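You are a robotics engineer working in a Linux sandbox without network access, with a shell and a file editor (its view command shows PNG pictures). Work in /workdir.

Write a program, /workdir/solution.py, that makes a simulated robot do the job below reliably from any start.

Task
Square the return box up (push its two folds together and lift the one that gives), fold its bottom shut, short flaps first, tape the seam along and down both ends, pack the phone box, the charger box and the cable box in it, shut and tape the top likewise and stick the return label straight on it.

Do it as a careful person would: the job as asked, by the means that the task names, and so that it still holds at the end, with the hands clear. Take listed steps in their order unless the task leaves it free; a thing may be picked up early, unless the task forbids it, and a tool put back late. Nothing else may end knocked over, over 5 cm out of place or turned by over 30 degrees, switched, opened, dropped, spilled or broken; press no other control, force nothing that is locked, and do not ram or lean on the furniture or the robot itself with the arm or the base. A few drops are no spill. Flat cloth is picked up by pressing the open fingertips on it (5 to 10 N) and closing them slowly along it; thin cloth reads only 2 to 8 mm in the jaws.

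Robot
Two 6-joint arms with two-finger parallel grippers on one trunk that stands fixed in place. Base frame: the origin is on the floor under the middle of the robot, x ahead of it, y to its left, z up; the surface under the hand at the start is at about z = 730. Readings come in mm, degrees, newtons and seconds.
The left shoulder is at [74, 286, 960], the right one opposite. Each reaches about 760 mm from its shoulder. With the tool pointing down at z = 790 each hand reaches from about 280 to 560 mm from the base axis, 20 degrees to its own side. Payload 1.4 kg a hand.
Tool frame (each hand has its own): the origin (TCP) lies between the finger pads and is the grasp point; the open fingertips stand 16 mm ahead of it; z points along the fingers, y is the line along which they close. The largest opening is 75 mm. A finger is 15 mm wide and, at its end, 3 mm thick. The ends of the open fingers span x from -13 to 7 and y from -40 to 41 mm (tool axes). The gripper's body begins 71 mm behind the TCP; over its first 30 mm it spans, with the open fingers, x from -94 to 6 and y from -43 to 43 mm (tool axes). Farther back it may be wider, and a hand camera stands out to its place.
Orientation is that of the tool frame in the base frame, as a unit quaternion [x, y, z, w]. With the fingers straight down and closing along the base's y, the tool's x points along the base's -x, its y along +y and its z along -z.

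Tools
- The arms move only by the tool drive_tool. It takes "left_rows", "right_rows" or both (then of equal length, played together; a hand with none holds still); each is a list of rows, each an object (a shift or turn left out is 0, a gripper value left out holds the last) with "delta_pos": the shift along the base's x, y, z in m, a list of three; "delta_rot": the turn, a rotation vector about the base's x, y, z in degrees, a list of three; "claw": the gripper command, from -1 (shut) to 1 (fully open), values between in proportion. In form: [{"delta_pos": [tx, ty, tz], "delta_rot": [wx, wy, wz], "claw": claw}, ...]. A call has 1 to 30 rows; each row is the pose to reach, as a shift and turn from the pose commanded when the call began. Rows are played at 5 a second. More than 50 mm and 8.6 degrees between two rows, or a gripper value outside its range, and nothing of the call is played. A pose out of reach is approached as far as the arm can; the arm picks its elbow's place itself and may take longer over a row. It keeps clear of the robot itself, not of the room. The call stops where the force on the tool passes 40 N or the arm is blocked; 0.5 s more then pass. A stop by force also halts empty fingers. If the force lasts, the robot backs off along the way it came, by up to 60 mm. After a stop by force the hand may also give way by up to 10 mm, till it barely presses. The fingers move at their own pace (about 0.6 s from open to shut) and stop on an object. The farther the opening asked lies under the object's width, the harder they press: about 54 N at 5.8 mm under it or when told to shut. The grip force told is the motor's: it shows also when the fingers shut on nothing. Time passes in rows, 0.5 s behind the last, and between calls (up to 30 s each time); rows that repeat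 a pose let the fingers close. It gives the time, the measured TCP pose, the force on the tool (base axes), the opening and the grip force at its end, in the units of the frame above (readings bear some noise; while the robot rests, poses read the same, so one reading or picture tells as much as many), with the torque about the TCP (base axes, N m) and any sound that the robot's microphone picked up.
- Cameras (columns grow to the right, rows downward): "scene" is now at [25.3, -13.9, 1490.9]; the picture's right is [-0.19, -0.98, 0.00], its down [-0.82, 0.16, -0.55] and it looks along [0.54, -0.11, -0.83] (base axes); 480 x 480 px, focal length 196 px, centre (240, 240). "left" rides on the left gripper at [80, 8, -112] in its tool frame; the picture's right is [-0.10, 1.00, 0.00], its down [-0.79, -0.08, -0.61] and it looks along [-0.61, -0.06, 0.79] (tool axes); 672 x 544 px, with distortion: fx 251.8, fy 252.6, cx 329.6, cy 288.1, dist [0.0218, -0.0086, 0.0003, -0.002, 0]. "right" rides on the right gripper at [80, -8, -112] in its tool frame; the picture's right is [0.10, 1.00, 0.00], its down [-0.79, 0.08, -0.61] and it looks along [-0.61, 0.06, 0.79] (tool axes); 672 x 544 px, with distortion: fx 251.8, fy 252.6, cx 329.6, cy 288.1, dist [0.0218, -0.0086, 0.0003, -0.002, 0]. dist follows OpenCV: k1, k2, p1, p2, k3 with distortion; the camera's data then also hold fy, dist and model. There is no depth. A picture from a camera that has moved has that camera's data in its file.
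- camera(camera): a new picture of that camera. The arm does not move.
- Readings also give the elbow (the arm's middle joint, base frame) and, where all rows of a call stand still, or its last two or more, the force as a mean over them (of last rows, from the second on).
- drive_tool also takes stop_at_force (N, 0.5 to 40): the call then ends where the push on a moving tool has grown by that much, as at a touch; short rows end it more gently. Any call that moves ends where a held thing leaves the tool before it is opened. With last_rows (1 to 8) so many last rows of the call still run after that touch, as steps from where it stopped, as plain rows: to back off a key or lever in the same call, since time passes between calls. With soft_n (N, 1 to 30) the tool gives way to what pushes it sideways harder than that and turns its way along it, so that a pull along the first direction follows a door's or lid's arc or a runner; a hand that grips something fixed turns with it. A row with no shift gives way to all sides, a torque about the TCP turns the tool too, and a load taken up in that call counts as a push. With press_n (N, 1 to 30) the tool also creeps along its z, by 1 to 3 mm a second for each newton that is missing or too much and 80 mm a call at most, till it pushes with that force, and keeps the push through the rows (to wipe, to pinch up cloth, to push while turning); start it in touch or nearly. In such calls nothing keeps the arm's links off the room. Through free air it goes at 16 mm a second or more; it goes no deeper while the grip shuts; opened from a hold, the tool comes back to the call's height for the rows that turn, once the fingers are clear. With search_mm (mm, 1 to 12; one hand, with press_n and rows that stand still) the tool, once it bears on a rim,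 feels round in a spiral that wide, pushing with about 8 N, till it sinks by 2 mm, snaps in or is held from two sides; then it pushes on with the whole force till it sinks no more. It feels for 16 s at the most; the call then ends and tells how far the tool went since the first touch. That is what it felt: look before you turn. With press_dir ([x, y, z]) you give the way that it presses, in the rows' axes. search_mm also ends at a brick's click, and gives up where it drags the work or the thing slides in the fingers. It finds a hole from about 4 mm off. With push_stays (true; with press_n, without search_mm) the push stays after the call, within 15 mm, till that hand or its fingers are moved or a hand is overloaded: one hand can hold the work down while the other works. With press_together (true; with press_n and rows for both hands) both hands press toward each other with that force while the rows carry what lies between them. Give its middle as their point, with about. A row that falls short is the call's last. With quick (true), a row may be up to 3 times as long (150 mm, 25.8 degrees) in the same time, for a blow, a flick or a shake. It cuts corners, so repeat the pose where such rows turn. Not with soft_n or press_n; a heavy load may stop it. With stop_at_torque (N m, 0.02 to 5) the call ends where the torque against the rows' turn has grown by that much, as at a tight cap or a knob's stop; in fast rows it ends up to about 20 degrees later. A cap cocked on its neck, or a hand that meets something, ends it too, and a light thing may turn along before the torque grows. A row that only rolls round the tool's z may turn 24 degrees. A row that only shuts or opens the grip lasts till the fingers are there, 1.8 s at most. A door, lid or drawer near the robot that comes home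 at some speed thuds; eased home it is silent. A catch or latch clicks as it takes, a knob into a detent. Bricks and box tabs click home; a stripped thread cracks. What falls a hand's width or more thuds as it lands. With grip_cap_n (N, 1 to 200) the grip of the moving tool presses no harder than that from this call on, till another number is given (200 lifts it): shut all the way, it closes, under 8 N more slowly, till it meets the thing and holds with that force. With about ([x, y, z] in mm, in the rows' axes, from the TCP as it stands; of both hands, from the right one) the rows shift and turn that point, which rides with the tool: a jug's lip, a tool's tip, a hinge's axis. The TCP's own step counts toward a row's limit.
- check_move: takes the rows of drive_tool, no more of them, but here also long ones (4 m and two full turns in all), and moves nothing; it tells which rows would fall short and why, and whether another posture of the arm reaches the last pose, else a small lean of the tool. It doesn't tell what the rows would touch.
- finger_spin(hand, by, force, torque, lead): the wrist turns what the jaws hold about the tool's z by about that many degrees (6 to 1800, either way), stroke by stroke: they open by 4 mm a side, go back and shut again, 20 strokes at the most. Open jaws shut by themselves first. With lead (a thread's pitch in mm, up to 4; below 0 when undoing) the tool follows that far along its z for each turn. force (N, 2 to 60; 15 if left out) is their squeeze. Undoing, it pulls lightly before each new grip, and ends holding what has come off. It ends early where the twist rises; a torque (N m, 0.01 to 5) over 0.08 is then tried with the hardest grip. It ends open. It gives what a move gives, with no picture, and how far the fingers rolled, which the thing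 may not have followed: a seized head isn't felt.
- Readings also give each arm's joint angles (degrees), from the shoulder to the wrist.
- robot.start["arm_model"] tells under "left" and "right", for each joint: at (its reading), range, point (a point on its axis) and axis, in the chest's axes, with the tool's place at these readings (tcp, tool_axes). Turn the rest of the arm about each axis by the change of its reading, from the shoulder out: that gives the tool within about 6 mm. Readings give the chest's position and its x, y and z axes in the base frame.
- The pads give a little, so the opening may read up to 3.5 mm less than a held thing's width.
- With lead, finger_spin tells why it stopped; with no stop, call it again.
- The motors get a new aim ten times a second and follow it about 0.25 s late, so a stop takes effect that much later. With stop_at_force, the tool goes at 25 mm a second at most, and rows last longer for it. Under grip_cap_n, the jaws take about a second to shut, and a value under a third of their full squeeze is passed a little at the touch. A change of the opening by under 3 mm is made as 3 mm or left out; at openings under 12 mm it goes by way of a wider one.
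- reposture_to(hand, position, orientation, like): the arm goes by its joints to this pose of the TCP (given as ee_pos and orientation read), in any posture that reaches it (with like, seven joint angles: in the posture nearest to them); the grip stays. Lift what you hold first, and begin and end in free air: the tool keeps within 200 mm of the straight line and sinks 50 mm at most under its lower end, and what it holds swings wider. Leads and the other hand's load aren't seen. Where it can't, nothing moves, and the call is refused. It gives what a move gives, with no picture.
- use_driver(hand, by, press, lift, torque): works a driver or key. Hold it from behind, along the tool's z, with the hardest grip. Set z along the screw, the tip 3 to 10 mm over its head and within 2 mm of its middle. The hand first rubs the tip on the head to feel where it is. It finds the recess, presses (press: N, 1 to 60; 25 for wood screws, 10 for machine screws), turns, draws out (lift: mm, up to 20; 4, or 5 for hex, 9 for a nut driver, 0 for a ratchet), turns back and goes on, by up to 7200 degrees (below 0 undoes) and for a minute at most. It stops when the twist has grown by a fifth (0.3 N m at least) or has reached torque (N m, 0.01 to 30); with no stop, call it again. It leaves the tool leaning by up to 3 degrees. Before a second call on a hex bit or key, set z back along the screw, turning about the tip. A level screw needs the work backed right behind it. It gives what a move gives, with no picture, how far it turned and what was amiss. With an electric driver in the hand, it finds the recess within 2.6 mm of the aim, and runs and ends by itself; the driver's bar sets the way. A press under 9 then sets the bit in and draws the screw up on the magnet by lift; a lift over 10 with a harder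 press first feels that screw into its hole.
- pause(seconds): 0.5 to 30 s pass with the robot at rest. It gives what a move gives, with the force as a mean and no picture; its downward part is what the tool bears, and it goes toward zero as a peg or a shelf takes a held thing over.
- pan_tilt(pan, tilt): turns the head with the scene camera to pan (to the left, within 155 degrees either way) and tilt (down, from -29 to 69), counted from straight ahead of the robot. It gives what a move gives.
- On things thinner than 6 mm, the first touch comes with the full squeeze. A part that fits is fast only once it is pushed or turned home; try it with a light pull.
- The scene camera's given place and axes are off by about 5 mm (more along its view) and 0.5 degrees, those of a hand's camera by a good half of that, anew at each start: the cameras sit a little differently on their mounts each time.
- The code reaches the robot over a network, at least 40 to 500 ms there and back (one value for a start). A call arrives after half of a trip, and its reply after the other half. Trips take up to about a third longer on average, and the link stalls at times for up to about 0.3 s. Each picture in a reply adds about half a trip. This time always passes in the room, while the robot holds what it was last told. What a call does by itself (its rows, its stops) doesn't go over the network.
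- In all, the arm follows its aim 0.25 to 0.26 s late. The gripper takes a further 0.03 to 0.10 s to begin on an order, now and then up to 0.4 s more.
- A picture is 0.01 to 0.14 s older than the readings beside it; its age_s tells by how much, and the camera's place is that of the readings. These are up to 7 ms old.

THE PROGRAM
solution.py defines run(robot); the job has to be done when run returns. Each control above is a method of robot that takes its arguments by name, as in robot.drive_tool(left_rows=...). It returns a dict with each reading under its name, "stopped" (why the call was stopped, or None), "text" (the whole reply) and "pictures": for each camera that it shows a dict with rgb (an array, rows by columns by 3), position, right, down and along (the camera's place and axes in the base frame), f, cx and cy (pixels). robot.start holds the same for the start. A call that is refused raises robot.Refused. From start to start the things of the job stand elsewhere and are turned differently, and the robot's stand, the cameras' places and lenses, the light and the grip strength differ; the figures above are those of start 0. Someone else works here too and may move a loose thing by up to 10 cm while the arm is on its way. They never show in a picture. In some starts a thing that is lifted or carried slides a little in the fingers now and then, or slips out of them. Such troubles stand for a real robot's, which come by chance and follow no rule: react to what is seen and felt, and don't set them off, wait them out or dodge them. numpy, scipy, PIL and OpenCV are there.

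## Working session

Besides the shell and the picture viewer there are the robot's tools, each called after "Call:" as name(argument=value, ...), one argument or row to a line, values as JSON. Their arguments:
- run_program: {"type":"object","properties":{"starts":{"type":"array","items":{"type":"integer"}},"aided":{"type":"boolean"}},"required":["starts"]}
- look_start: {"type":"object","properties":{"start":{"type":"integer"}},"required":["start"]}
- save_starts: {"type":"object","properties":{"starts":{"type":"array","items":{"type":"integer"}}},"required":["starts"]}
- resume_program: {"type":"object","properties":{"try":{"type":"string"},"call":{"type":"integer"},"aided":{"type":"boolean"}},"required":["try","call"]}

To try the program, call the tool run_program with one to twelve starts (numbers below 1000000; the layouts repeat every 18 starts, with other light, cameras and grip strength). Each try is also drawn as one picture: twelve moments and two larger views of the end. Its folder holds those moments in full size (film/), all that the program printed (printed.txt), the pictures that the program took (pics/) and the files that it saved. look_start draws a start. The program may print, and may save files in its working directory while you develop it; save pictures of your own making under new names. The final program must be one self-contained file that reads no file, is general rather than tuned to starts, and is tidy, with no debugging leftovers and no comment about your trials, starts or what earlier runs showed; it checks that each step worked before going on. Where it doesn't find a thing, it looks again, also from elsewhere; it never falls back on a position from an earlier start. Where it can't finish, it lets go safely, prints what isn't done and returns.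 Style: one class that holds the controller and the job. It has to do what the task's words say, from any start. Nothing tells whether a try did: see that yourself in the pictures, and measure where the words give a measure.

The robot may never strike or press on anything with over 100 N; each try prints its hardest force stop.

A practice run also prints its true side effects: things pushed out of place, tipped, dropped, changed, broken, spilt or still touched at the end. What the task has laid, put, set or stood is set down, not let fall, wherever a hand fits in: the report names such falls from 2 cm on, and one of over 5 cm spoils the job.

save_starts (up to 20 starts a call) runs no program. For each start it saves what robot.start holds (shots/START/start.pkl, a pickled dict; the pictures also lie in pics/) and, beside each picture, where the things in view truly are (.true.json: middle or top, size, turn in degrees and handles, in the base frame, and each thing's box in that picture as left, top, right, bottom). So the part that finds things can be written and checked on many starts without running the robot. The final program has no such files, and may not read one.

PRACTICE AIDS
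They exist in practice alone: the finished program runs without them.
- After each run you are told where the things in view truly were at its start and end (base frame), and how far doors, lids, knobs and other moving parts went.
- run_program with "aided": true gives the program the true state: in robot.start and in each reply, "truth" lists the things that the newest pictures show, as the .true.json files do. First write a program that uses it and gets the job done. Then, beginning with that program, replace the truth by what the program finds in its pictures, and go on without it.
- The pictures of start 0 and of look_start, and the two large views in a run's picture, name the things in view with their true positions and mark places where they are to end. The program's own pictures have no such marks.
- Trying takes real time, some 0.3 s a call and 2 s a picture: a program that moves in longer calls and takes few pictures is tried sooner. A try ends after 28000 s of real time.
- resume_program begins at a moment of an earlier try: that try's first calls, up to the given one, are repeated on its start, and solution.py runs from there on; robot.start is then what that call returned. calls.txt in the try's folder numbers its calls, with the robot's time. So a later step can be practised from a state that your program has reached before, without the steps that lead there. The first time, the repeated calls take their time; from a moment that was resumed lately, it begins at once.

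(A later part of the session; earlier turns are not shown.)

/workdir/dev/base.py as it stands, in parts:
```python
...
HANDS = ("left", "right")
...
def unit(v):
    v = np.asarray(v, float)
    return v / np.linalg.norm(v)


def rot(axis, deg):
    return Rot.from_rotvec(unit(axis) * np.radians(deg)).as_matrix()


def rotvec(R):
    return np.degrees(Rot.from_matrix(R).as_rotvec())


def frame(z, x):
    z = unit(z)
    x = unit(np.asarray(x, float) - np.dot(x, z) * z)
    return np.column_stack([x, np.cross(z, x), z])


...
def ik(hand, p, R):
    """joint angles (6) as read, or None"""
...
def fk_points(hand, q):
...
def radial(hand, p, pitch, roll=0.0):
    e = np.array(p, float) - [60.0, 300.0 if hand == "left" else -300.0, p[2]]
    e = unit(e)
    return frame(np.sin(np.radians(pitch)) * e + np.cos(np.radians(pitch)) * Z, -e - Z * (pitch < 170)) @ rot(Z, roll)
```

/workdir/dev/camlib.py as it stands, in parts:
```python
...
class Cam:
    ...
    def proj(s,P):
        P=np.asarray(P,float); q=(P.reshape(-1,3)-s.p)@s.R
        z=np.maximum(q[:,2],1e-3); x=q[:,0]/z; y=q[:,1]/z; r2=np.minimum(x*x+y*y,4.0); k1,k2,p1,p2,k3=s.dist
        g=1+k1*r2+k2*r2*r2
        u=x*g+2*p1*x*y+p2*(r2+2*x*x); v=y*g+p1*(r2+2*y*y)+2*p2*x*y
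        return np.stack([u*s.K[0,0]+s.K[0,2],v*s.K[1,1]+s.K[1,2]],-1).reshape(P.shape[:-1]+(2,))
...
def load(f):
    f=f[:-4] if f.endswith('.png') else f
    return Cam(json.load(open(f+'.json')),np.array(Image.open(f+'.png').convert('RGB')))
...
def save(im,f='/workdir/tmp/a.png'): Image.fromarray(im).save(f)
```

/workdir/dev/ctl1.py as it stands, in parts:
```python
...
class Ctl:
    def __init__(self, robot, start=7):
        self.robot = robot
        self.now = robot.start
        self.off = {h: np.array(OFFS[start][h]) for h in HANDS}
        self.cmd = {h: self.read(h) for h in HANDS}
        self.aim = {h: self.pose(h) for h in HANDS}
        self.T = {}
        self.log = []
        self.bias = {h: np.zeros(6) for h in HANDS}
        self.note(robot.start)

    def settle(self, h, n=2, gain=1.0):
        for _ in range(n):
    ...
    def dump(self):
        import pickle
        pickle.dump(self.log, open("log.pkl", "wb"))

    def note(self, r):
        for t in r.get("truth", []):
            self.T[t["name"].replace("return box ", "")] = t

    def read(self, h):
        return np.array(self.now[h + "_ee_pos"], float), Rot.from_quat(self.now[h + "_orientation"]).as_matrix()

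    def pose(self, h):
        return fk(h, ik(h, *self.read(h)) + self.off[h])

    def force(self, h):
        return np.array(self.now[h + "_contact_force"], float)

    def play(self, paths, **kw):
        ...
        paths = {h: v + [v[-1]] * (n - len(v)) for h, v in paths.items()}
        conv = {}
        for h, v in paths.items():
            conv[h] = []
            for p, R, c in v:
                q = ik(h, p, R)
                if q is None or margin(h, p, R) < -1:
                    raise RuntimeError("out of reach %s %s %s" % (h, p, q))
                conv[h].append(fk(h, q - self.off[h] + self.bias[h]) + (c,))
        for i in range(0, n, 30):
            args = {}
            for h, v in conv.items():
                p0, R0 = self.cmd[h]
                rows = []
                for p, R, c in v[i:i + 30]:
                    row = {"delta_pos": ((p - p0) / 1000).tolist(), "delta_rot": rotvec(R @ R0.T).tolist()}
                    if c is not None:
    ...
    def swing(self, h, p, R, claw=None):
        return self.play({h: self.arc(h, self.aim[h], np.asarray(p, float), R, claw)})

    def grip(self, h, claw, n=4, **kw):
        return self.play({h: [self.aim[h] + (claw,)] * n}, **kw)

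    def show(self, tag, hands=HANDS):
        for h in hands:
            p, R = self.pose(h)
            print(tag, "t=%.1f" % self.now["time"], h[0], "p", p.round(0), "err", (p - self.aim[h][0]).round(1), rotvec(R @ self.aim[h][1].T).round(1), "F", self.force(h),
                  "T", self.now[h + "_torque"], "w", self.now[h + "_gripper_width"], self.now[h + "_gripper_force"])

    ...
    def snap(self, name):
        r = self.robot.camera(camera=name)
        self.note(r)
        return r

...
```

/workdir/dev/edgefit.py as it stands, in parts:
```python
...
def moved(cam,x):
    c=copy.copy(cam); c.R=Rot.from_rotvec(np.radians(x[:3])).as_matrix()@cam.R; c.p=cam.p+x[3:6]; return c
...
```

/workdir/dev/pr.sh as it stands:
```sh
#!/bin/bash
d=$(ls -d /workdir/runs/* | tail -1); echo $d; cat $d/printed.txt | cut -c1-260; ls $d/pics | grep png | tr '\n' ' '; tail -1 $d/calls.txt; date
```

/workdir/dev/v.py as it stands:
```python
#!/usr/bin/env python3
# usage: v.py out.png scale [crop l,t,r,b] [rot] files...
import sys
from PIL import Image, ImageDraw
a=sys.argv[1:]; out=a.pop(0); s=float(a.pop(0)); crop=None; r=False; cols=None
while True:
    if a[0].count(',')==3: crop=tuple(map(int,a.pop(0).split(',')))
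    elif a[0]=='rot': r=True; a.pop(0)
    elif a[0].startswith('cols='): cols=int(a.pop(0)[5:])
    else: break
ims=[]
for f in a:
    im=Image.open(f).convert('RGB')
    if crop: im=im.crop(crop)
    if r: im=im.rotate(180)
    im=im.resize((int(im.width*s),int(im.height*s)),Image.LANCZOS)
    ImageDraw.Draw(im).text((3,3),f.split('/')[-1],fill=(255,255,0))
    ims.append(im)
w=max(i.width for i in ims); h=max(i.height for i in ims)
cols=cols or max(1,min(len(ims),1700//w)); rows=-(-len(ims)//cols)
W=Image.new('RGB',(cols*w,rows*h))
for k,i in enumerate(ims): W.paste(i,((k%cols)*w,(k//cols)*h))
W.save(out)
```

View /workdir/tmp/a.png

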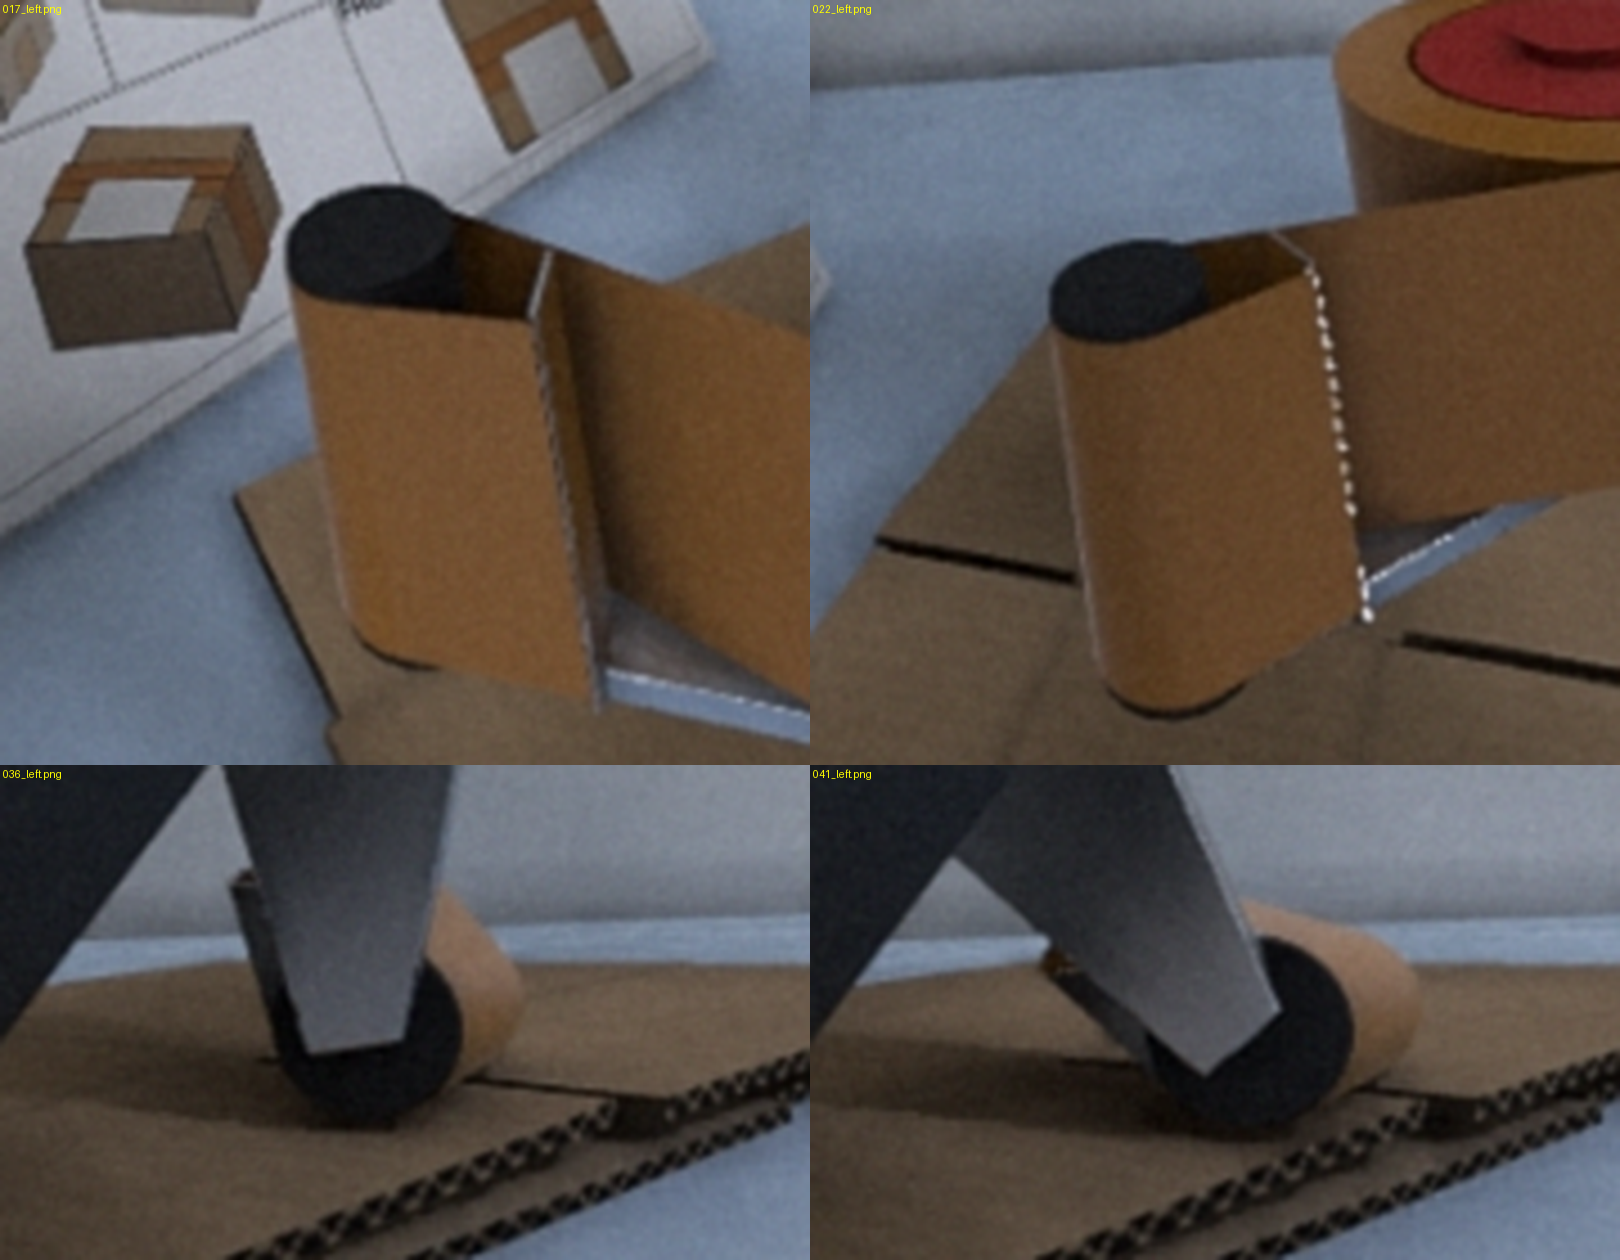

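```bash
cd /workdir/dev; cat >> base.py <<'EOF'


def axes(h, q):
    s = 1.0 if h == "left" else -1.0
    sh, el, w5, w, tcp, R = fk_points(h, q)
    az = np.radians(-s * q[0])
    n = np.array([-np.sin(az), np.cos(az), 0.0])
    return np.array([-s * Z, n, n, n, -s * unit(np.cross(n, w - w5)), -s * R[:, 2]]), np.array([[60, 300 * s, 960.0], sh, el, w5, w, w])


def torque(h, q, at, F, T=np.zeros(3)):
    a, o = axes(h, q)
    return (a * (np.cross(at - o, F) / 1000 + T)).sum(1)


STIFF = np.array([80, 80, 80, 10, 10, 10.0])
EOF
python3 -c "
from base import *
import pickle
L=pickle.load(open('/workdir/runs/008_start7/log.pkl','rb')) if False else None
import re
" ; ls ../runs/008_start7; python3 - <<'EOF'
s=open('/workdir/dev/ctl1.py').read()
s=s.replace('''        self.note(robot.start)

''','''        self.loads = {h: [] for h in HANDS}
        self.note(robot.start)

    def defl(self, h, q, p, R):
        return np.degrees(sum((torque(h, q, p + R @ at, F) for at, F in self.loads[h]), np.zeros(6)) / STIFF)

''',1)
s=s.replace("q - self.off[h] + self.bias[h])","q - self.off[h] + self.bias[h] - self.defl(h, q, p, R))")
open('/workdir/dev/ctl1.py','w').write(s)
EOF
cat > e3.py <<'EOF'

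def run(robot):
    c = Ctl(robot, 7)
    try:
        print(open("/workdir/dev/pr.sh").read()[:20])
    except Exception as e:
        print(e)
    try:
        go(c, robot)
    finally:
        c.dump()

def go(c, robot):
    G = rot(Z, -5); g0 = np.array([504, -579, 759.])
    t = 35
    Rg = frame(-Z, -X) @ rot(Y, -t)
    R = G @ Rg
    p = g0 + G @ [-55, -17, -6]
    c.swing("right", p + [0, 0, 150], R, 0.6)
    c.go("right", p, step=25)
    c.grip("right", -1)
    p1, R1 = c.pose("right")
    Rg = G.T @ R1
    roller = R1.T @ (g0 + G @ [140.5, -49.5, 0] - p1)
    com = R1.T @ (g0 + G @ [10, -5, 0] - p1)
    W = (com, -5.0 * Z)
    c.loads["right"] = [W]
    c.go("right", p + [0, 0, 200], step=15, n=20)
    def gun(pos, lean, side=0):
        gx = rot(Y, -lean) @ -Z
        Gm = rot(X, side) @ np.column_stack([gx, np.cross(-Y, gx), -Y])
        Rt = Gm @ Rg
        return np.array(pos, float) - Rt @ roller, Rt
    def tell(tag):
        p, R = c.pose("right")
        gx = (R @ Rg.T)[:, 0]
        print(tag, "roller", (p + R @ roller).round(1), "lean %.1f side %.1f" % (np.degrees(np.arctan2(gx[0], -gx[2])), np.degrees(np.arcsin(gx[1]))), "F", c.force("right"),
              "dq", (ik("right", *c.read("right")) - ik("right", *c.cmd["right"])).round(1))
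    tell("lift")
    c.swing("right", *gun([520, -230, 850], 10)); tell("hang")
    RR = radial("left", [400, -160, 735], 138)
    c.swing("left", [400, -160, 850], RR, 1)
    c.go("left", [400, -160, 748], step=20); c.show("hold", ["left"])
    c.go("right", *gun([520, -230, 775], 10), step=20); tell("near")
    c.go("right", *gun([520, -230, 760], 10), step=5); tell("near")
    for f in (3, 8, 14):
        c.loads["right"] = [W, (roller, f * Z)]
        c.grip("right", None, 3); tell("f%d" % f)
    c.snap("left")
    for x in range(505, 440, -15):
        c.go("right", *gun([x, -230, 760], 10), step=8); tell("x%d" % x)
    c.snap("left")
    for lean in (-5, -15):
        c.go("right", *gun([440, -230, 760], lean), about=roller, turn=4); tell("lean%d" % lean)
    c.go("right", *gun([410, -230, 760], -15), step=8); tell("x")
    c.snap("left")
    c.loads["right"] = [W]
    c.go("right", *gun([410, -230, 810], 10), step=8, about=roller); tell("up")
    c.snap("left")
EOF
cat base.py ctl1.py e3.py > ../solution.py
```

```text
calls.txt
film
film.png
pics
printed.txt
solution.py
```

Call:
run_program(
  starts=[7],
  aided=true,
)

```text
start 7: the program crashed; ended at 12 s after 4 calls; force stops 0; side effects: wc gun is still touched; picture: runs/009_start7/film.png
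truly, at the start (base frame, mm): return box middle [505.0, -211.0, 732.0], turned -106.0 degrees; phone box middle [645.0, 193.0, 745.0], turned 156.0 degrees; return box inside top [467.0, -199.0, 803.0], turned -106.0 degrees; charger box middle [359.0, 53.0, 747.0], turned -37.0 degrees; cable box middle [525.0, 16.0, 743.0], turned -146.0 degrees; return label middle [647.0, 22.0, 805.0], turned -92.0 degrees; return box front bottom flap middle [427.0, -188.0, 732.0], turned to 0.0 degrees (shut 90.0, open 0.0); return box left bottom flap middle [438.0, -165.0, 738.0], turned to 0.0 degrees (shut 90.0, open 0.0); return box back bottom flap middle [388.0, -322.0, 741.0], turned to 0.0 degrees (shut 90.0, open 0.0); return box left wall middle [512.0, -187.0, 738.0], turned to 2.0 degrees (shut 90.0, open 0.0); return box back wall middle [466.0, -345.0, 741.0], turned to 178.0 degrees (shut 90.0, open 0.0); return box left top flap middle [587.0, -209.0, 738.0], turned to 0.0 degrees (shut 90.0, open 0.0); return box front top flap middle [583.0, -234.0, 732.0], turned to 0.0 degrees (shut 90.0, open 0.0); return box back top flap middle [544.0, -368.0, 741.0], turned to 0.0 degrees (shut 90.0, open 0.0); label feeder middle [673.0, 21.0, 767.0], turned -92.0 degrees
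truly, at the end (base frame, mm): return box middle [505.0, -211.0, 732.0], turned -106.0 degrees; phone box middle [645.0, 193.0, 745.0], turned 156.0 degrees; return box inside top [467.0, -199.0, 803.0], turned -106.0 degrees; charger box middle [359.0, 53.0, 747.0], turned -37.0 degrees; cable box middle [525.0, 16.0, 743.0], turned -146.0 degrees; return label middle [647.0, 22.0, 805.0], turned -92.0 degrees; red tape gun middle [506.0, -579.0, 952.0], turned -5.0 degrees; return box right top flap middle [533.0, -391.0, 734.0], turned to -0.0 degrees (shut 90.0, open 0.0); return box right wall middle [458.0, -369.0, 734.0], turned to 2.0 degrees (shut 90.0, open 0.0); return box back top flap middle [544.0, -368.0, 741.0], turned to 0.0 degrees (shut 90.0, open 0.0); return box back wall middle [466.0, -345.0, 741.0], turned to 178.0 degrees (shut 90.0, open 0.0); return box back bottom flap middle [388.0, -322.0, 741.0], turned to 0.0 degrees (shut 90.0, open 0.0); return box front top flap middle [583.0, -234.0, 732.0], turned to 0.0 degrees (shut 90.0, open 0.0)
truly, parts that move: return box front bottom flap turns from 90 (shut) to 0 (open) degrees: 0 at the start, 0 to 0 on the way, 0 at the end; return box left bottom flap turns from 90 (shut) to 0 (open) degrees: 0 at the start, 0 to 0 on the way, 0 at the end; return box back bottom flap turns from 90 (shut) to 0 (open) degrees: 0 at the start, 0 to 0 on the way, 0 at the end; return box left wall turns from 90 (shut) to 0 (open) degrees: 2 at the start, 2 to 2 on the way, 2 at the end; return box back wall turns from 90 (shut) to 0 (open) degrees: 178 at the start, 178 to 178 on the way, 178 at the end; return box left top flap turns from 90 (shut) to 0 (open) degrees: 0 at the start, 0 to 0 on the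 way, 0 at the end; return box front top flap turns from 90 (shut) to 0 (open) degrees: 0 at the start, 0 to 0 on the way, 0 at the end; return box back top flap turns from 90 (shut) to 0 (open) degrees: 0 at the start, 0 to 0 on the way, 0 at the end
#!/bin/bash
d=$(ls -
lift roller [ 641.2 -638.7  953.6] lean 90.0 side -4.8 F [-1.7  1.5 -6.3] dq [ 0.1  2.   1.5  2.8  1.8 -0.2]
Traceback (most recent call last):
  File "solution.py", line 257, in run
    go(c, robot)
    ~~^^^^^^^^^^
  File "solution.py", line 288, in go
    c.swing("right", *gun([520, -230, 850], 10)); tell("hang")
    ~~~~~~~^^^^^^^^^^^^^^^^^^^^^^^^^^^^^^^^^^^^^
  File "solution.py", line 222, in swing
    return self.play({h: self.arc(h, self.aim[h], np.asarray(p, float), R, claw)})
           ~~~~~~~~~^^^^^^^^^^^^^^^^^^^^^^^^^^^^^^^^^^^^^^^^^^^^^^^^^^^^^^^^^^^^^^
  File "solution.py", line 162, in play
    raise RuntimeError("out of reach %s %s %s" % (h, p, q))
RuntimeError: out of reach right [ 515.5  -244.54 1039.15] [-12.98  46.57  48.32  89.29  37.21  64.15]
```

```bash
cd /workdir; d=$(ls -d runs/* | tail -1); head -5 $d/printed.txt; P=$d/pics; dev/v.py tmp/b.png 2.2 130,160,510,400 rot $(ls $P/*.png | grep -v 000_ | grep -v scene | tail -4)
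```

```text
#!/bin/bash
d=$(ls -
lift roller [ 641.2 -638.7  953.6] lean 90.0 side -4.8 F [-1.7  1.5 -6.3] dq [ 0.1  2.   1.5  2.8  1.8 -0.2]
Traceback (most recent call last):
  File "/workdir/dev/v.py", line 7, in <module>
    if a[0].count(',')==3: crop=tuple(map(int,a.pop(0).split(',')))
       ~^^^
IndexError: list index out of range
```

View /workdir/tmp/b.png

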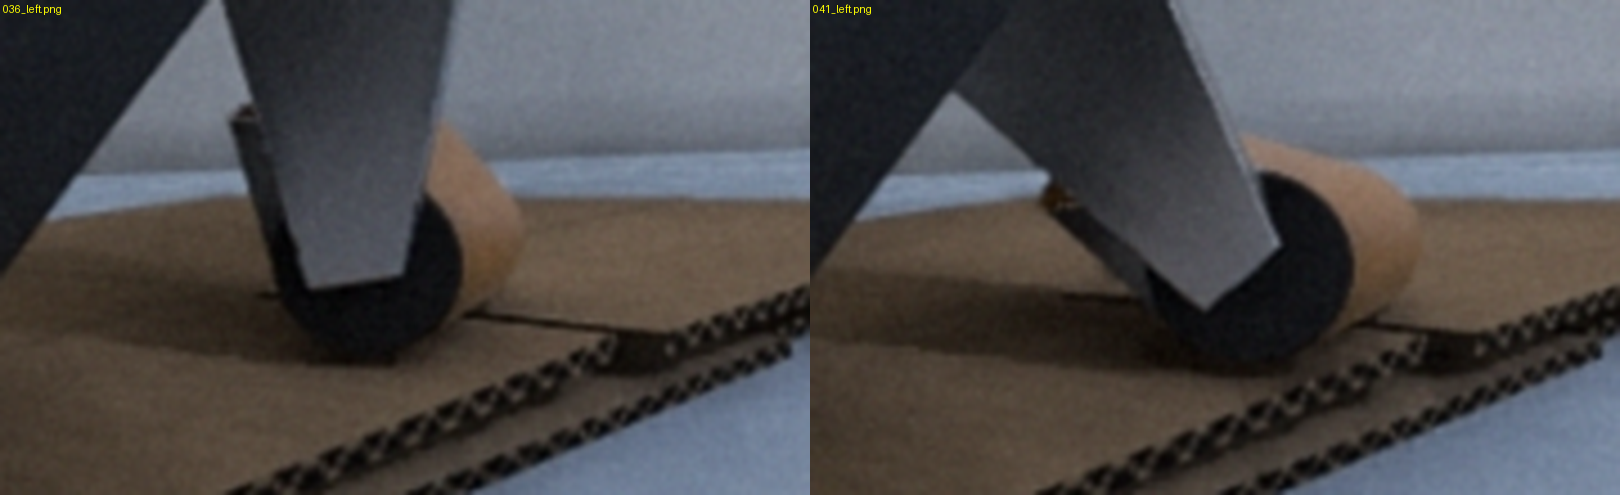

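```bash
cd /workdir/dev; cat > dry.py <<'EOF'
# kinematic stand-in: readings equal commands
import sys, pickle, runpy, os, io, contextlib
from base import *
class Fake:
    class Refused(Exception): pass
    def __init__(s,start):
        s.start=pickle.load(open(f'/workdir/shots/{start}/start.pkl','rb')); s.now=dict(s.start); s.now['truth']=[]; s.n=0
    def drive_tool(s,**k):
        s.now=dict(s.now); s.n+=1
        for h in HANDS:
            rows=k.get(h+'_rows')
            if rows:
                assert len(rows)<=30
                last=(np.zeros(3),np.eye(3))
                for r in rows:
                    cur=(np.array(r['delta_pos'])*1000,Rot.from_rotvec(np.radians(r['delta_rot'])).as_matrix())
                    assert np.linalg.norm(cur[0]-last[0])<50 and np.linalg.norm(rotvec(cur[1]@last[1].T))<8.6,(h,cur,last)
                    last=cur
                s.now[h+'_ee_pos']=np.array(s.now[h+'_ee_pos'])+cur[0]
                s.now[h+'_orientation']=Rot.from_matrix(cur[1]@Rot.from_quat(s.now[h+'_orientation']).as_matrix()).as_quat()
        return s.now
    def camera(s,camera): return dict(pictures=s.start['pictures'],truth=[])
    def pause(s,seconds): return s.now
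    def pan_tilt(s,**k): return s.now
os.chdir('/workdir/tmp'); f=Fake(int(sys.argv[1]))
with contextlib.redirect_stdout(io.StringIO()) as o:
    try: runpy.run_path('/workdir/solution.py')['run'](f); err=None
    except Exception as e:
        import traceback; err=traceback.format_exc()
print('calls',f.n,'OK' if not err else err[-900:])
EOF
sed -i 's/gun(\[520, -230, 850\], 10)/gun([490, -230, 815], 15)/; s/\[520, -230/[490, -230/g; s/range(505, 440, -15)/range(480, 430, -15)/; s/for lean in (-5, -15)/for lean in (0, -8)/; s/\[410, -230, 760\], -15/[410, -230, 760], -8/' e3.py; cat base.py ctl1.py e3.py > ../solution.py; python3 dry.py 7
```

```text
calls 17 /workdir/dev/dry.py", line 27, in <module>
    try: runpy.run_path('/workdir/solution.py')['run'](f); err=None
         ~~~~~~~~~~~~~~~~~~~~~~~~~~~~~~~~~~~~~~~~~~~~~^^^
  File "/workdir/solution.py", line 257, in run
    go(c, robot)
    ~~^^^^^^^^^^
  File "/workdir/solution.py", line 302, in go
    c.go("right", *gun([440, -230, 760], lean), about=roller, turn=4); tell("lean%d" % lean)
    ~~~~^^^^^^^^^^^^^^^^^^^^^^^^^^^^^^^^^^^^^^^^^^^^^^^^^^^^^^^^^^^^^
  File "/workdir/solution.py", line 219, in go
    return self.play({h: self.line(self.aim[h], p, R, claw, step, turn, n, about)}, **kw)
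           ~~~~~~~~~^^^^^^^^^^^^^^^^^^^^^^^^^^^^^^^^^^^^^^^^^^^^^^^^^^^^^^^^^^^^^^^^^^^^^
  File "/workdir/solution.py", line 162, in play
    raise RuntimeError("out of reach %s %s %s" % (h, p, q))
RuntimeError: out of reach right [ 499.39 -224.    949.07] [-10.81  54.28  58.1   89.84  37.85  72.38]
```

```bash
cd /workdir/dev; sed -i 's/for lean in (0, -8)/for lean in (0, -4)/; s/\[410, -230, 760\], -8/[410, -230, 760], -4/' e3.py; cat base.py ctl1.py e3.py > ../solution.py; python3 dry.py 7 | tail -2
```

```text
       [0., 0., 1.]])))
```

Call:
run_program(
  starts=[7],
  aided=true,
)

```text
start 7: the program crashed; ended at 41 s after 23 calls; force stops 0; side effects: wc carton left bottom is still touched; wc gun is still touched; picture: runs/010_start7/film.png
truly, at the start (base frame, mm): return box middle [505.0, -211.0, 732.0], turned -106.0 degrees; phone box middle [645.0, 193.0, 745.0], turned 156.0 degrees; return box inside top [467.0, -199.0, 803.0], turned -106.0 degrees; charger box middle [359.0, 53.0, 747.0], turned -37.0 degrees; cable box middle [525.0, 16.0, 743.0], turned -146.0 degrees; return label middle [647.0, 22.0, 805.0], turned -92.0 degrees; return box front bottom flap middle [427.0, -188.0, 732.0], turned to 0.0 degrees (shut 90.0, open 0.0); return box left bottom flap middle [438.0, -165.0, 738.0], turned to 0.0 degrees (shut 90.0, open 0.0); return box back bottom flap middle [388.0, -322.0, 741.0], turned to 0.0 degrees (shut 90.0, open 0.0); return box left wall middle [512.0, -187.0, 738.0], turned to 2.0 degrees (shut 90.0, open 0.0); return box back wall middle [466.0, -345.0, 741.0], turned to 178.0 degrees (shut 90.0, open 0.0); return box left top flap middle [587.0, -209.0, 738.0], turned to 0.0 degrees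 (shut 90.0, open 0.0); return box front top flap middle [583.0, -234.0, 732.0], turned to 0.0 degrees (shut 90.0, open 0.0); return box back top flap middle [544.0, -368.0, 741.0], turned to 0.0 degrees (shut 90.0, open 0.0); label feeder middle [673.0, 21.0, 767.0], turned -92.0 degrees
truly, at the end (base frame, mm): return box middle [506.0, -211.0, 732.0], turned -107.0 degrees; phone box middle [645.0, 193.0, 745.0], turned 156.0 degrees; return box inside top [468.0, -200.0, 803.0], turned -107.0 degrees; charger box middle [359.0, 53.0, 747.0], turned -37.0 degrees; cable box middle [525.0, 16.0, 743.0], turned -146.0 degrees; return label middle [647.0, 22.0, 805.0], turned -92.0 degrees; return box left bottom flap middle [439.0, -165.0, 738.0], turned to 0.3 degrees (shut 90.0, open 0.0); return box front bottom flap middle [428.0, -188.0, 732.0], turned to 0.0 degrees (shut 90.0, open 0.0); red tape gun middle [490.0, -233.0, 899.0], turned -8.0 degrees; return box left wall middle [513.0, -187.0, 738.0], turned to 2.0 degrees (shut 90.0, open 0.0); return box back bottom flap middle [388.0, -322.0, 740.0], turned to 0.0 degrees (shut 90.0, open 0.0); return box right bottom flap middle [385.0, -348.0, 734.0], turned to -0.0 degrees (shut 90.0, open 0.0); return box left top flap middle [587.0, -209.0, 738.0], turned to 0.0 degrees (shut 90.0, open 0.0); return box back wall middle [466.0, -346.0, 740.0], turned to 178.0 degrees (shut 90.0, open 0.0); return box front top flap middle [584.0, -235.0, 732.0], turned to 0.0 degrees (shut 90.0, open 0.0); return box back top flap middle [544.0, -369.0, 741.0], turned to 0.0 degrees (shut 90.0, open 0.0)
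truly, parts that move: return box front bottom flap turns from 90 (shut) to 0 (open) degrees: 0 at the start, 0 to 0 on the way, 0 at the end; return box left bottom flap turns from 90 (shut) to 0 (open) degrees: 0 at the start, 0 to 0.4 on the way, 0.3 at the end; return box back bottom flap turns from 90 (shut) to 0 (open) degrees: 0 at the start, 0 to 0 on the way, 0 at the end; return box left wall turns from 90 (shut) to 0 (open) degrees: 2 at the start, 2 to 2 on the way, 2 at the end; return box back wall turns from 90 (shut) to 0 (open) degrees: 178 at the start, 178 to 178 on the way, 178 at the end; return box left top flap turns from 90 (shut) to 0 (open) degrees: 0 at the start, 0 to 0 on the way, 0 at the end; return box front top flap turns from 90 (shut) to 0 (open) degrees: 0 at the start, 0 to 0 on the way, 0 at the end; return box back top flap turns from 90 (shut) to 0 (open) degrees: 0 at the start, 0 to 0 on the way, 0 at the end
] err [ 3.1 -3.5 12.7] [-1.  -0.9  0. ] F [-1.3  2.4  2.9] T [0.05, 0.01, 0.02] w 75.0 0.1
near roller [ 489.4 -224.4  781.1] lean 10.1 side 1.0 F [-2.4  0.4 -3.3] dq [ 0.1  0.6  1.5 -0.4  3.5  0.9]
near roller [ 493.4 -225.2  768.5] lean 10.5 side 0.9 F [-0.2 -0.1 -3. ] dq [ 0.1  0.8  0.6 -0.2  3.5  1. ]
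f3 roller [ 490.6 -230.3  761.6] lean 10.1 side -0.1 F [ 0.6 -1.3  0.2] dq [0.  0.3 0.4 0.1 2.  0.8]
f8 roller [ 490.7 -230.9  760.1] lean 10.2 side -0.2 F [ 2.4 -1.   4.3] dq [-0.  -1.  -0.1  0.7 -2.4  0.7]
f14 roller [ 490.4 -233.6  757.8] lean 10.2 side -0.9 F [-0.5  0.5  8.6] dq [ 0.  -2.9 -0.6  1.1 -7.1  1.2]
x480 roller [ 489.1 -234.4  758.2] lean 11.6 side -1.2 F [ 4.5 -2.1  8.8] dq [ 0.2 -2.7 -1.1  0.1 -7.1  1.1]
x465 roller [ 486.7 -234.2  757.7] lean 13.9 side -1.0 F [3.1 0.  9. ] dq [ 0.3 -2.  -1.7 -1.1 -7.5  0.1]
x450 roller [ 476.7 -236.1  757.9] lean 14.9 side -1.2 F [3.8 0.8 7.2] dq [ 0.3 -1.8 -2.  -1.4 -7.4 -0.4]
x435 roller [ 461.3 -236.6  758. ] lean 14.9 side -1.2 F [ 3.8 -0.6  7.9] dq [ 0.2 -1.8 -1.8 -1.2 -7.4 -0.5]
lean0 roller [ 465.  -235.1  758.3] lean 5.5 side -0.6 F [-2.6  1.4  8.7] dq [-0.2 -2.9 -0.2  1.6 -7.3  0.7]
lean-4 roller [ 466.4 -235.4  758.2] lean 1.9 side -0.7 F [-2.7  0.8  8.9] dq [-0.2 -3.2  0.1  2.7 -7.   1.2]
x roller [ 453.  -234.9  758.4] lean 4.2 side -0.9 F [ 3.5 -0.3 10.7] dq [ 0.2 -2.2 -1.9  1.8 -7.3  1.2]
Traceback (most recent call last):
  File "solution.py", line 257, in run
    go(c, robot)
    ~~^^^^^^^^^^
  File "solution.py", line 306, in go
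    c.go("right", *gun([410, -230, 810], 10), step=8, about=roller); tell("up")
    ~~~~^^^^^^^^^^^^^^^^^^^^^^^^^^^^^^^^^^^^^^^^^^^^^^^^^^^^^^^^^^^
  File "solution.py", line 219, in go
    return self.play({h: self.line(self.aim[h], p, R, claw, step, turn, n, about)}, **kw)
           ~~~~~~~~~^^^^^^^^^^^^^^^^^^^^^^^^^^^^^^^^^^^^^^^^^^^^^^^^^^^^^^^^^^^^^^^^^^^^^
  File "solution.py", line 175, in play
    self.now = self.robot.drive_tool(**args, **kw)
               ~~~~~~~~~~~~~~~~~~~~~^^^^^^^^^^^^^^
Refused: row 1 steps farther than a row can; nothing moved
```

```bash
cd /workdir; d=$(ls -d runs/* | tail -1); head -8 $d/printed.txt; P=$d/pics; dev/v.py tmp/b.png 2.2 130,160,510,400 rot $(ls $P/*.png | grep -v 000_ | grep -v scene | tail -4)
```

```text
#!/bin/bash
d=$(ls -
lift roller [ 640.3 -640.3  954.9] lean 90.0 side -5.1 F [-5.2  5.  -6.2] dq [-0.1  2.1  1.2  3.3  2.  -0.2]
hang roller [ 494.2 -230.8  820.7] lean 15.9 side 0.2 F [ 1.9 -0.5 -3.1] dq [-0.3  1.   0.5  0.2  4.3  0.4]
hold t=23.6 l p [ 403. -164.  761.] err [ 3.1 -3.5 12.7] [-1.  -0.9  0. ] F [-1.3  2.4  2.9] T [0.05, 0.01, 0.02] w 75.0 0.1
near roller [ 489.4 -224.4  781.1] lean 10.1 side 1.0 F [-2.4  0.4 -3.3] dq [ 0.1  0.6  1.5 -0.4  3.5  0.9]
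near roller [ 493.4 -225.2  768.5] lean 10.5 side 0.9 F [-0.2 -0.1 -3. ] dq [ 0.1  0.8  0.6 -0.2  3.5  1. ]
f3 roller [ 490.6 -230.3  761.6] lean 10.1 side -0.1 F [ 0.6 -1.3  0.2] dq [0.  0.3 0.4 0.1 2.  0.8]
```

View /workdir/tmp/b.png

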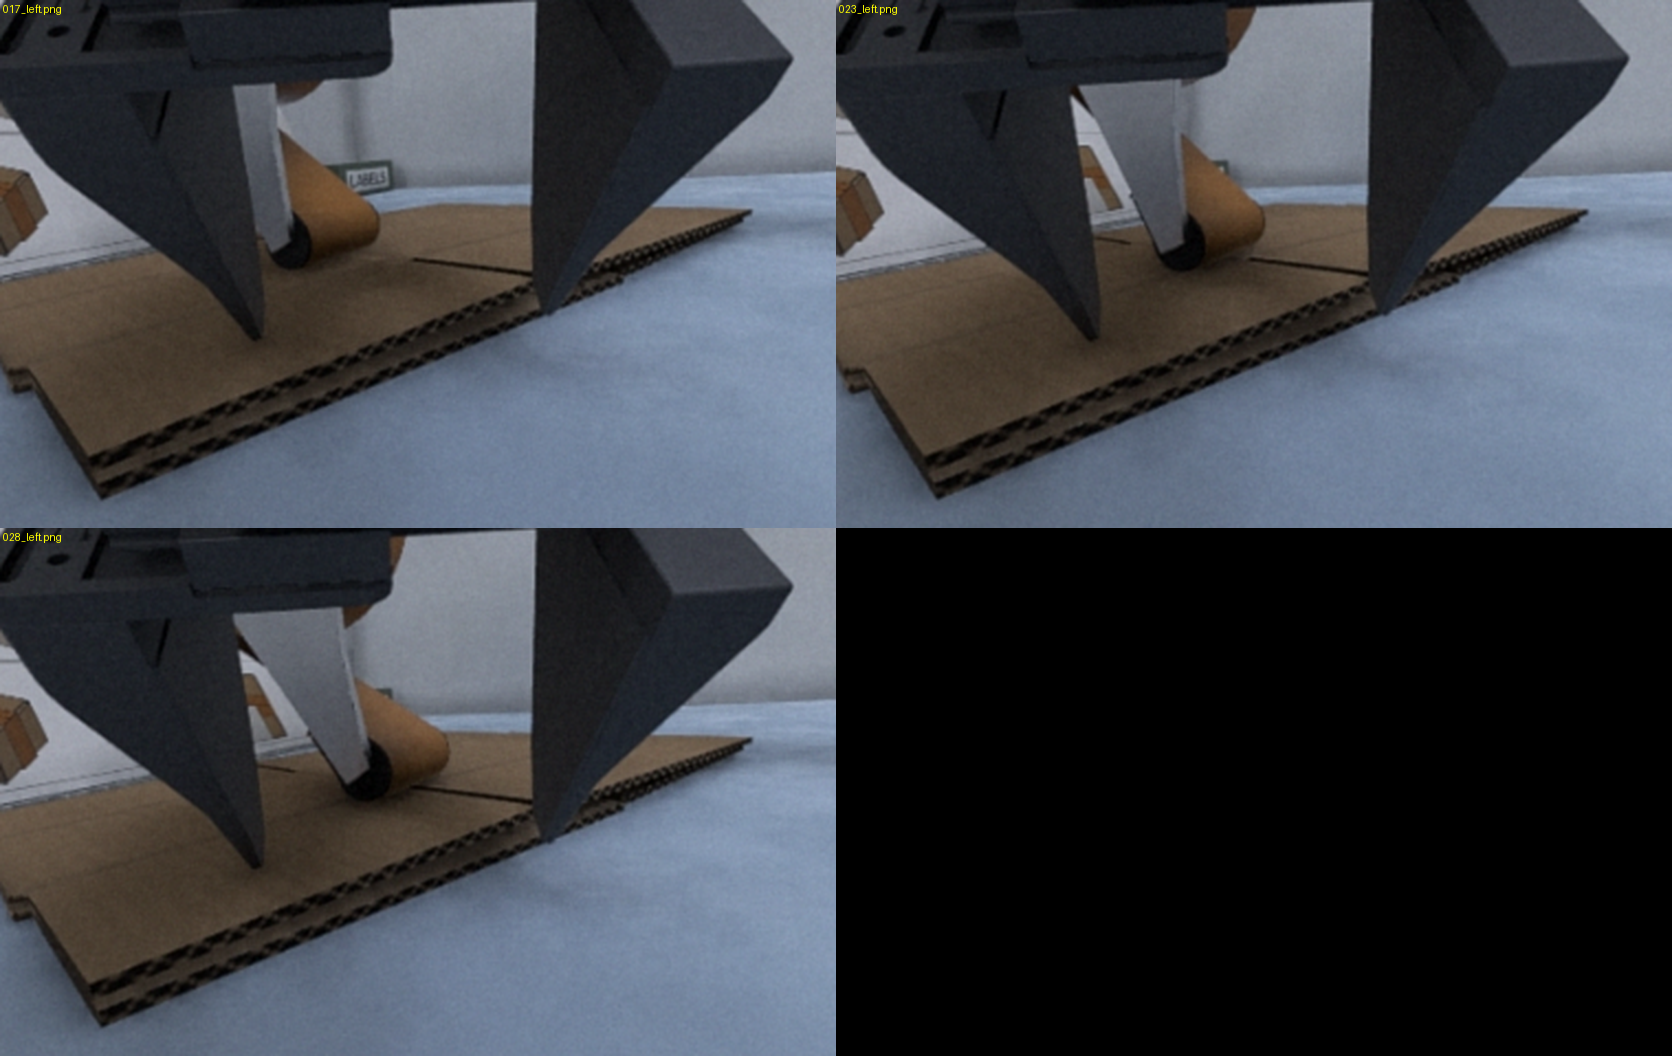

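```bash
cd /workdir
cd dev; python3 -c "
from edgefit import *
out=pickle.load(open('/workdir/tmp/camfit.pkl','rb'))
ims=[]
for s,i in ((6,24),(6,31),(7,31)):
    log,sc,tr=pickle.load(open(f'/workdir/runs/005_start{s}/log.pkl','rb')); T={t['name']:t for l in log for t in l['truth']}
    c=moved(Cam(log[i]['pic']),out[s][i]['x'])
    a=np.array(T['return box left wall']['centre']); b=np.array(T['return box back wall']['centre']); u=b-a;u[2]=0;u=unit(u); v=np.cross(Z,u); o=a+u*95
    us=np.arange(-180,180,.45); vs=np.arange(130,-130,-.45)
    G=o+us[None,:,None]*u+vs[:,None,None]*v; G[...,2]=741
    m=c.proj(G).astype(np.float32); im=cv2.remap(c.rgb,m[...,0],m[...,1],cv2.INTER_CUBIC)
    for x in (-165,-25,165): im[::4,int((x+180)/.45)]=(255,255,0)
    for y in (-116,-45.5,45.5,116): im[int((130-y)/.45),::4]=(255,255,0)
    ims.append(im)
save(np.hstack(ims[:2]))
"
```

```text
(no output)
```

View /workdir/tmp/a.png

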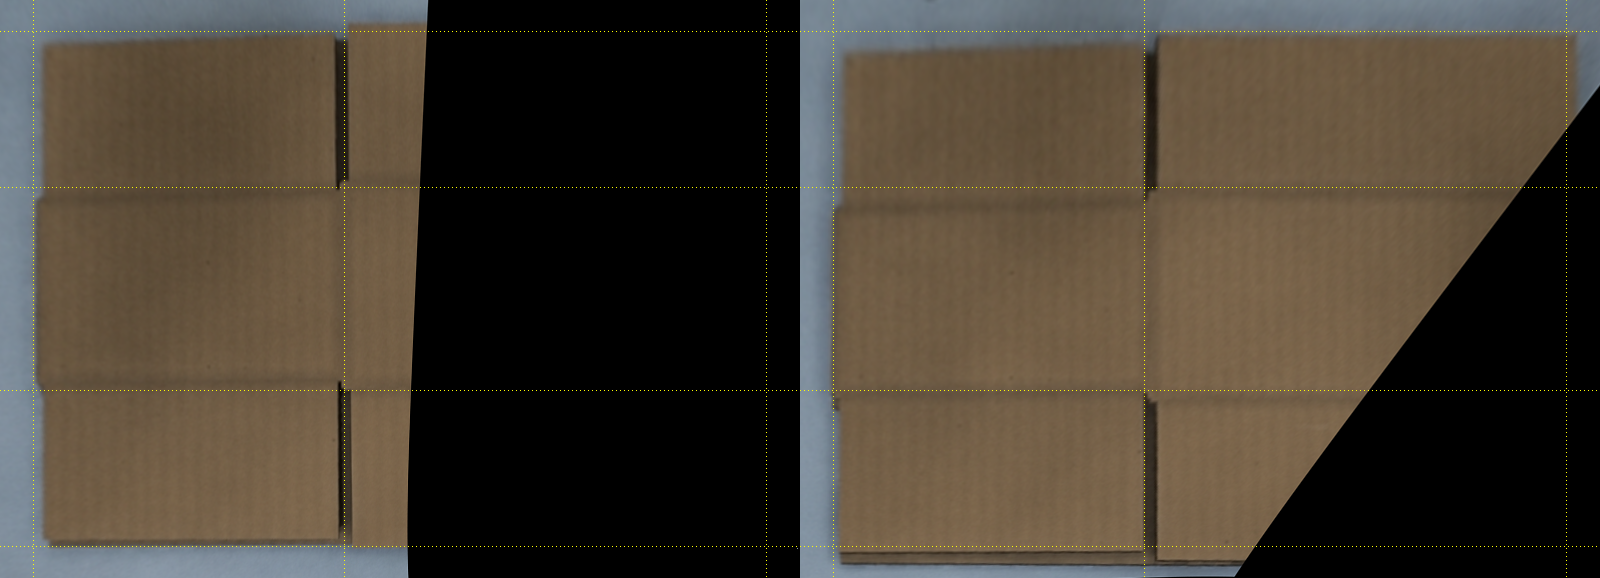

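```bash
cd /workdir/dev; python3 -c "
from camlib import *
import pickle
# colours of table / wall / objects across starts and cameras
for s in range(18):
    st=pickle.load(open(f'/workdir/shots/{s}/start.pkl','rb')); T={}
    for c in ('scene','left','right'):
        for t in json.load(open(f'/workdir/shots/{s}/pics/000_{c}.true.json'))['things']: T[t['name']]=t
    line='%2d'%s
    for c in ('scene','right'):
        cam=Cam(st['pictures'][c]); G=np.array([[x,y,730] for x in range(250,650,10) for y in range(-400,300,10)],float); u=cam.proj(G).round().astype(int)
        ok=(u[:,0]>=0)&(u[:,1]>=0)&(u[:,0]<cam.rgb.shape[1])&(u[:,1]<(480 if c=='scene' else 245))
        px=cam.rgb[u[ok,1],u[ok,0]].astype(float)+1; l=np.log(px[:,0]/px[:,2]); br=px.sum(1)
        sel=br>np.percentile(br,40); m=np.median(px[sel],0)
        w=np.median(cam.rgb[20:70,150:330].reshape(-1,3),0) if c=='scene' else np.median(cam.rgb[490:530,280:380].reshape(-1,3),0)
        line+='  %s table %s ref %s ratio %s'%(c[0],m.round(),w,((m/w)/(m/w)[1])[[0,2]].round(2))
    print(line)
"
```

```text
 0  s table [117. 122. 127.] ref [147. 141. 134.] ratio [0.92 1.1 ]  r table [128. 136. 143.] ref [40. 39. 38.] ratio [0.92 1.08]
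 1  s table [114. 120. 120.] ref [141. 137. 125.] ratio [0.92 1.1 ]  r table [118. 130. 139.] ref [35. 36. 34.] ratio [0.93 1.13]
 2  s table [101. 113. 129.] ref [125. 128. 130.] ratio [0.92 1.12]  r table [115. 120. 129.] ref [31. 29. 28.] ratio [0.9  1.11]
 3  s table [155. 161. 165.] ref [183. 179. 171.] ratio [0.94 1.07]  r table [176. 182. 187.] ref [51. 49. 48.] ratio [0.93 1.05]
 4  s table [114. 122. 134.] ref [151. 150. 151.] ratio [0.93 1.09]  r table [143. 139. 141.] ref [46. 45. 45.] ratio [1.01 1.01]
 5  s table [128. 138. 138.] ref [137. 137. 124.] ratio [0.93 1.1 ]  r table [158. 164. 155.] ref [53. 50. 45.] ratio [0.91 1.05]
 6  s table [150. 168. 185.] ref [173. 179. 180.] ratio [0.92 1.1 ]  r table [143. 159. 175.] ref [47. 49. 51.] ratio [0.94 1.06]
 7  s table [133. 154. 181.] ref [162. 172. 185.] ratio [0.92 1.09]  r table [125. 141. 162.] ref [41. 41. 46.] ratio [0.89 1.02]
 8  s table [117. 134. 148.] ref [136. 143. 145.] ratio [0.92 1.09]  r table [126. 138. 147.] ref [37. 37. 38.] ratio [0.91 1.04]
 9  s table [ 69. 146. 228.] ref [ 84. 162. 233.] ratio [0.91 1.09]  r table [114. 123. 135.] ref [27. 27. 28.] ratio [0.93 1.06]
10  s table [133. 153. 172.] ref [154. 165. 170.] ratio [0.93 1.09]  r table [146. 163. 177.] ref [48. 50. 52.] ratio [0.93 1.04]
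11  s table [103. 111. 113.] ref [125. 125. 116.] ratio [0.93 1.1 ]  r table [102. 106. 109.] ref [35. 32. 32.] ratio [0.88 1.03]
12  s table [107. 113. 113.] ref [118. 114. 104.] ratio [0.91 1.1 ]  r table [137. 141. 137.] ref [45. 43. 39.] ratio [0.93 1.07]
13  s table [116. 137. 151.] ref [140. 152. 152.] ratio [0.92 1.1 ]  r table [114. 126. 133.] ref [45. 46. 46.] ratio [0.92 1.06]
14  s table [118. 131. 142.] ref [139. 140. 139.] ratio [0.91 1.09]  r table [124. 138. 150.] ref [37. 38. 39.] ratio [0.92 1.06]
15  s table [119. 125. 131.] ref [147. 142. 135.] ratio [0.92 1.1 ]  r table [ 97. 108. 118.] ref [38. 39. 40.] ratio [0.92 1.07]
16  s table [119. 126. 136.] ref [142. 141. 138.] ratio [0.94 1.1 ]  r table [131. 138. 152.] ref [47. 46. 48.] ratio [0.93 1.06]
17  s table [152. 169. 192.] ref [176. 179. 188.] ratio [0.91 1.08]  r table [129. 141. 161.] ref [43. 43. 48.] ratio [0.91 1.02]
```

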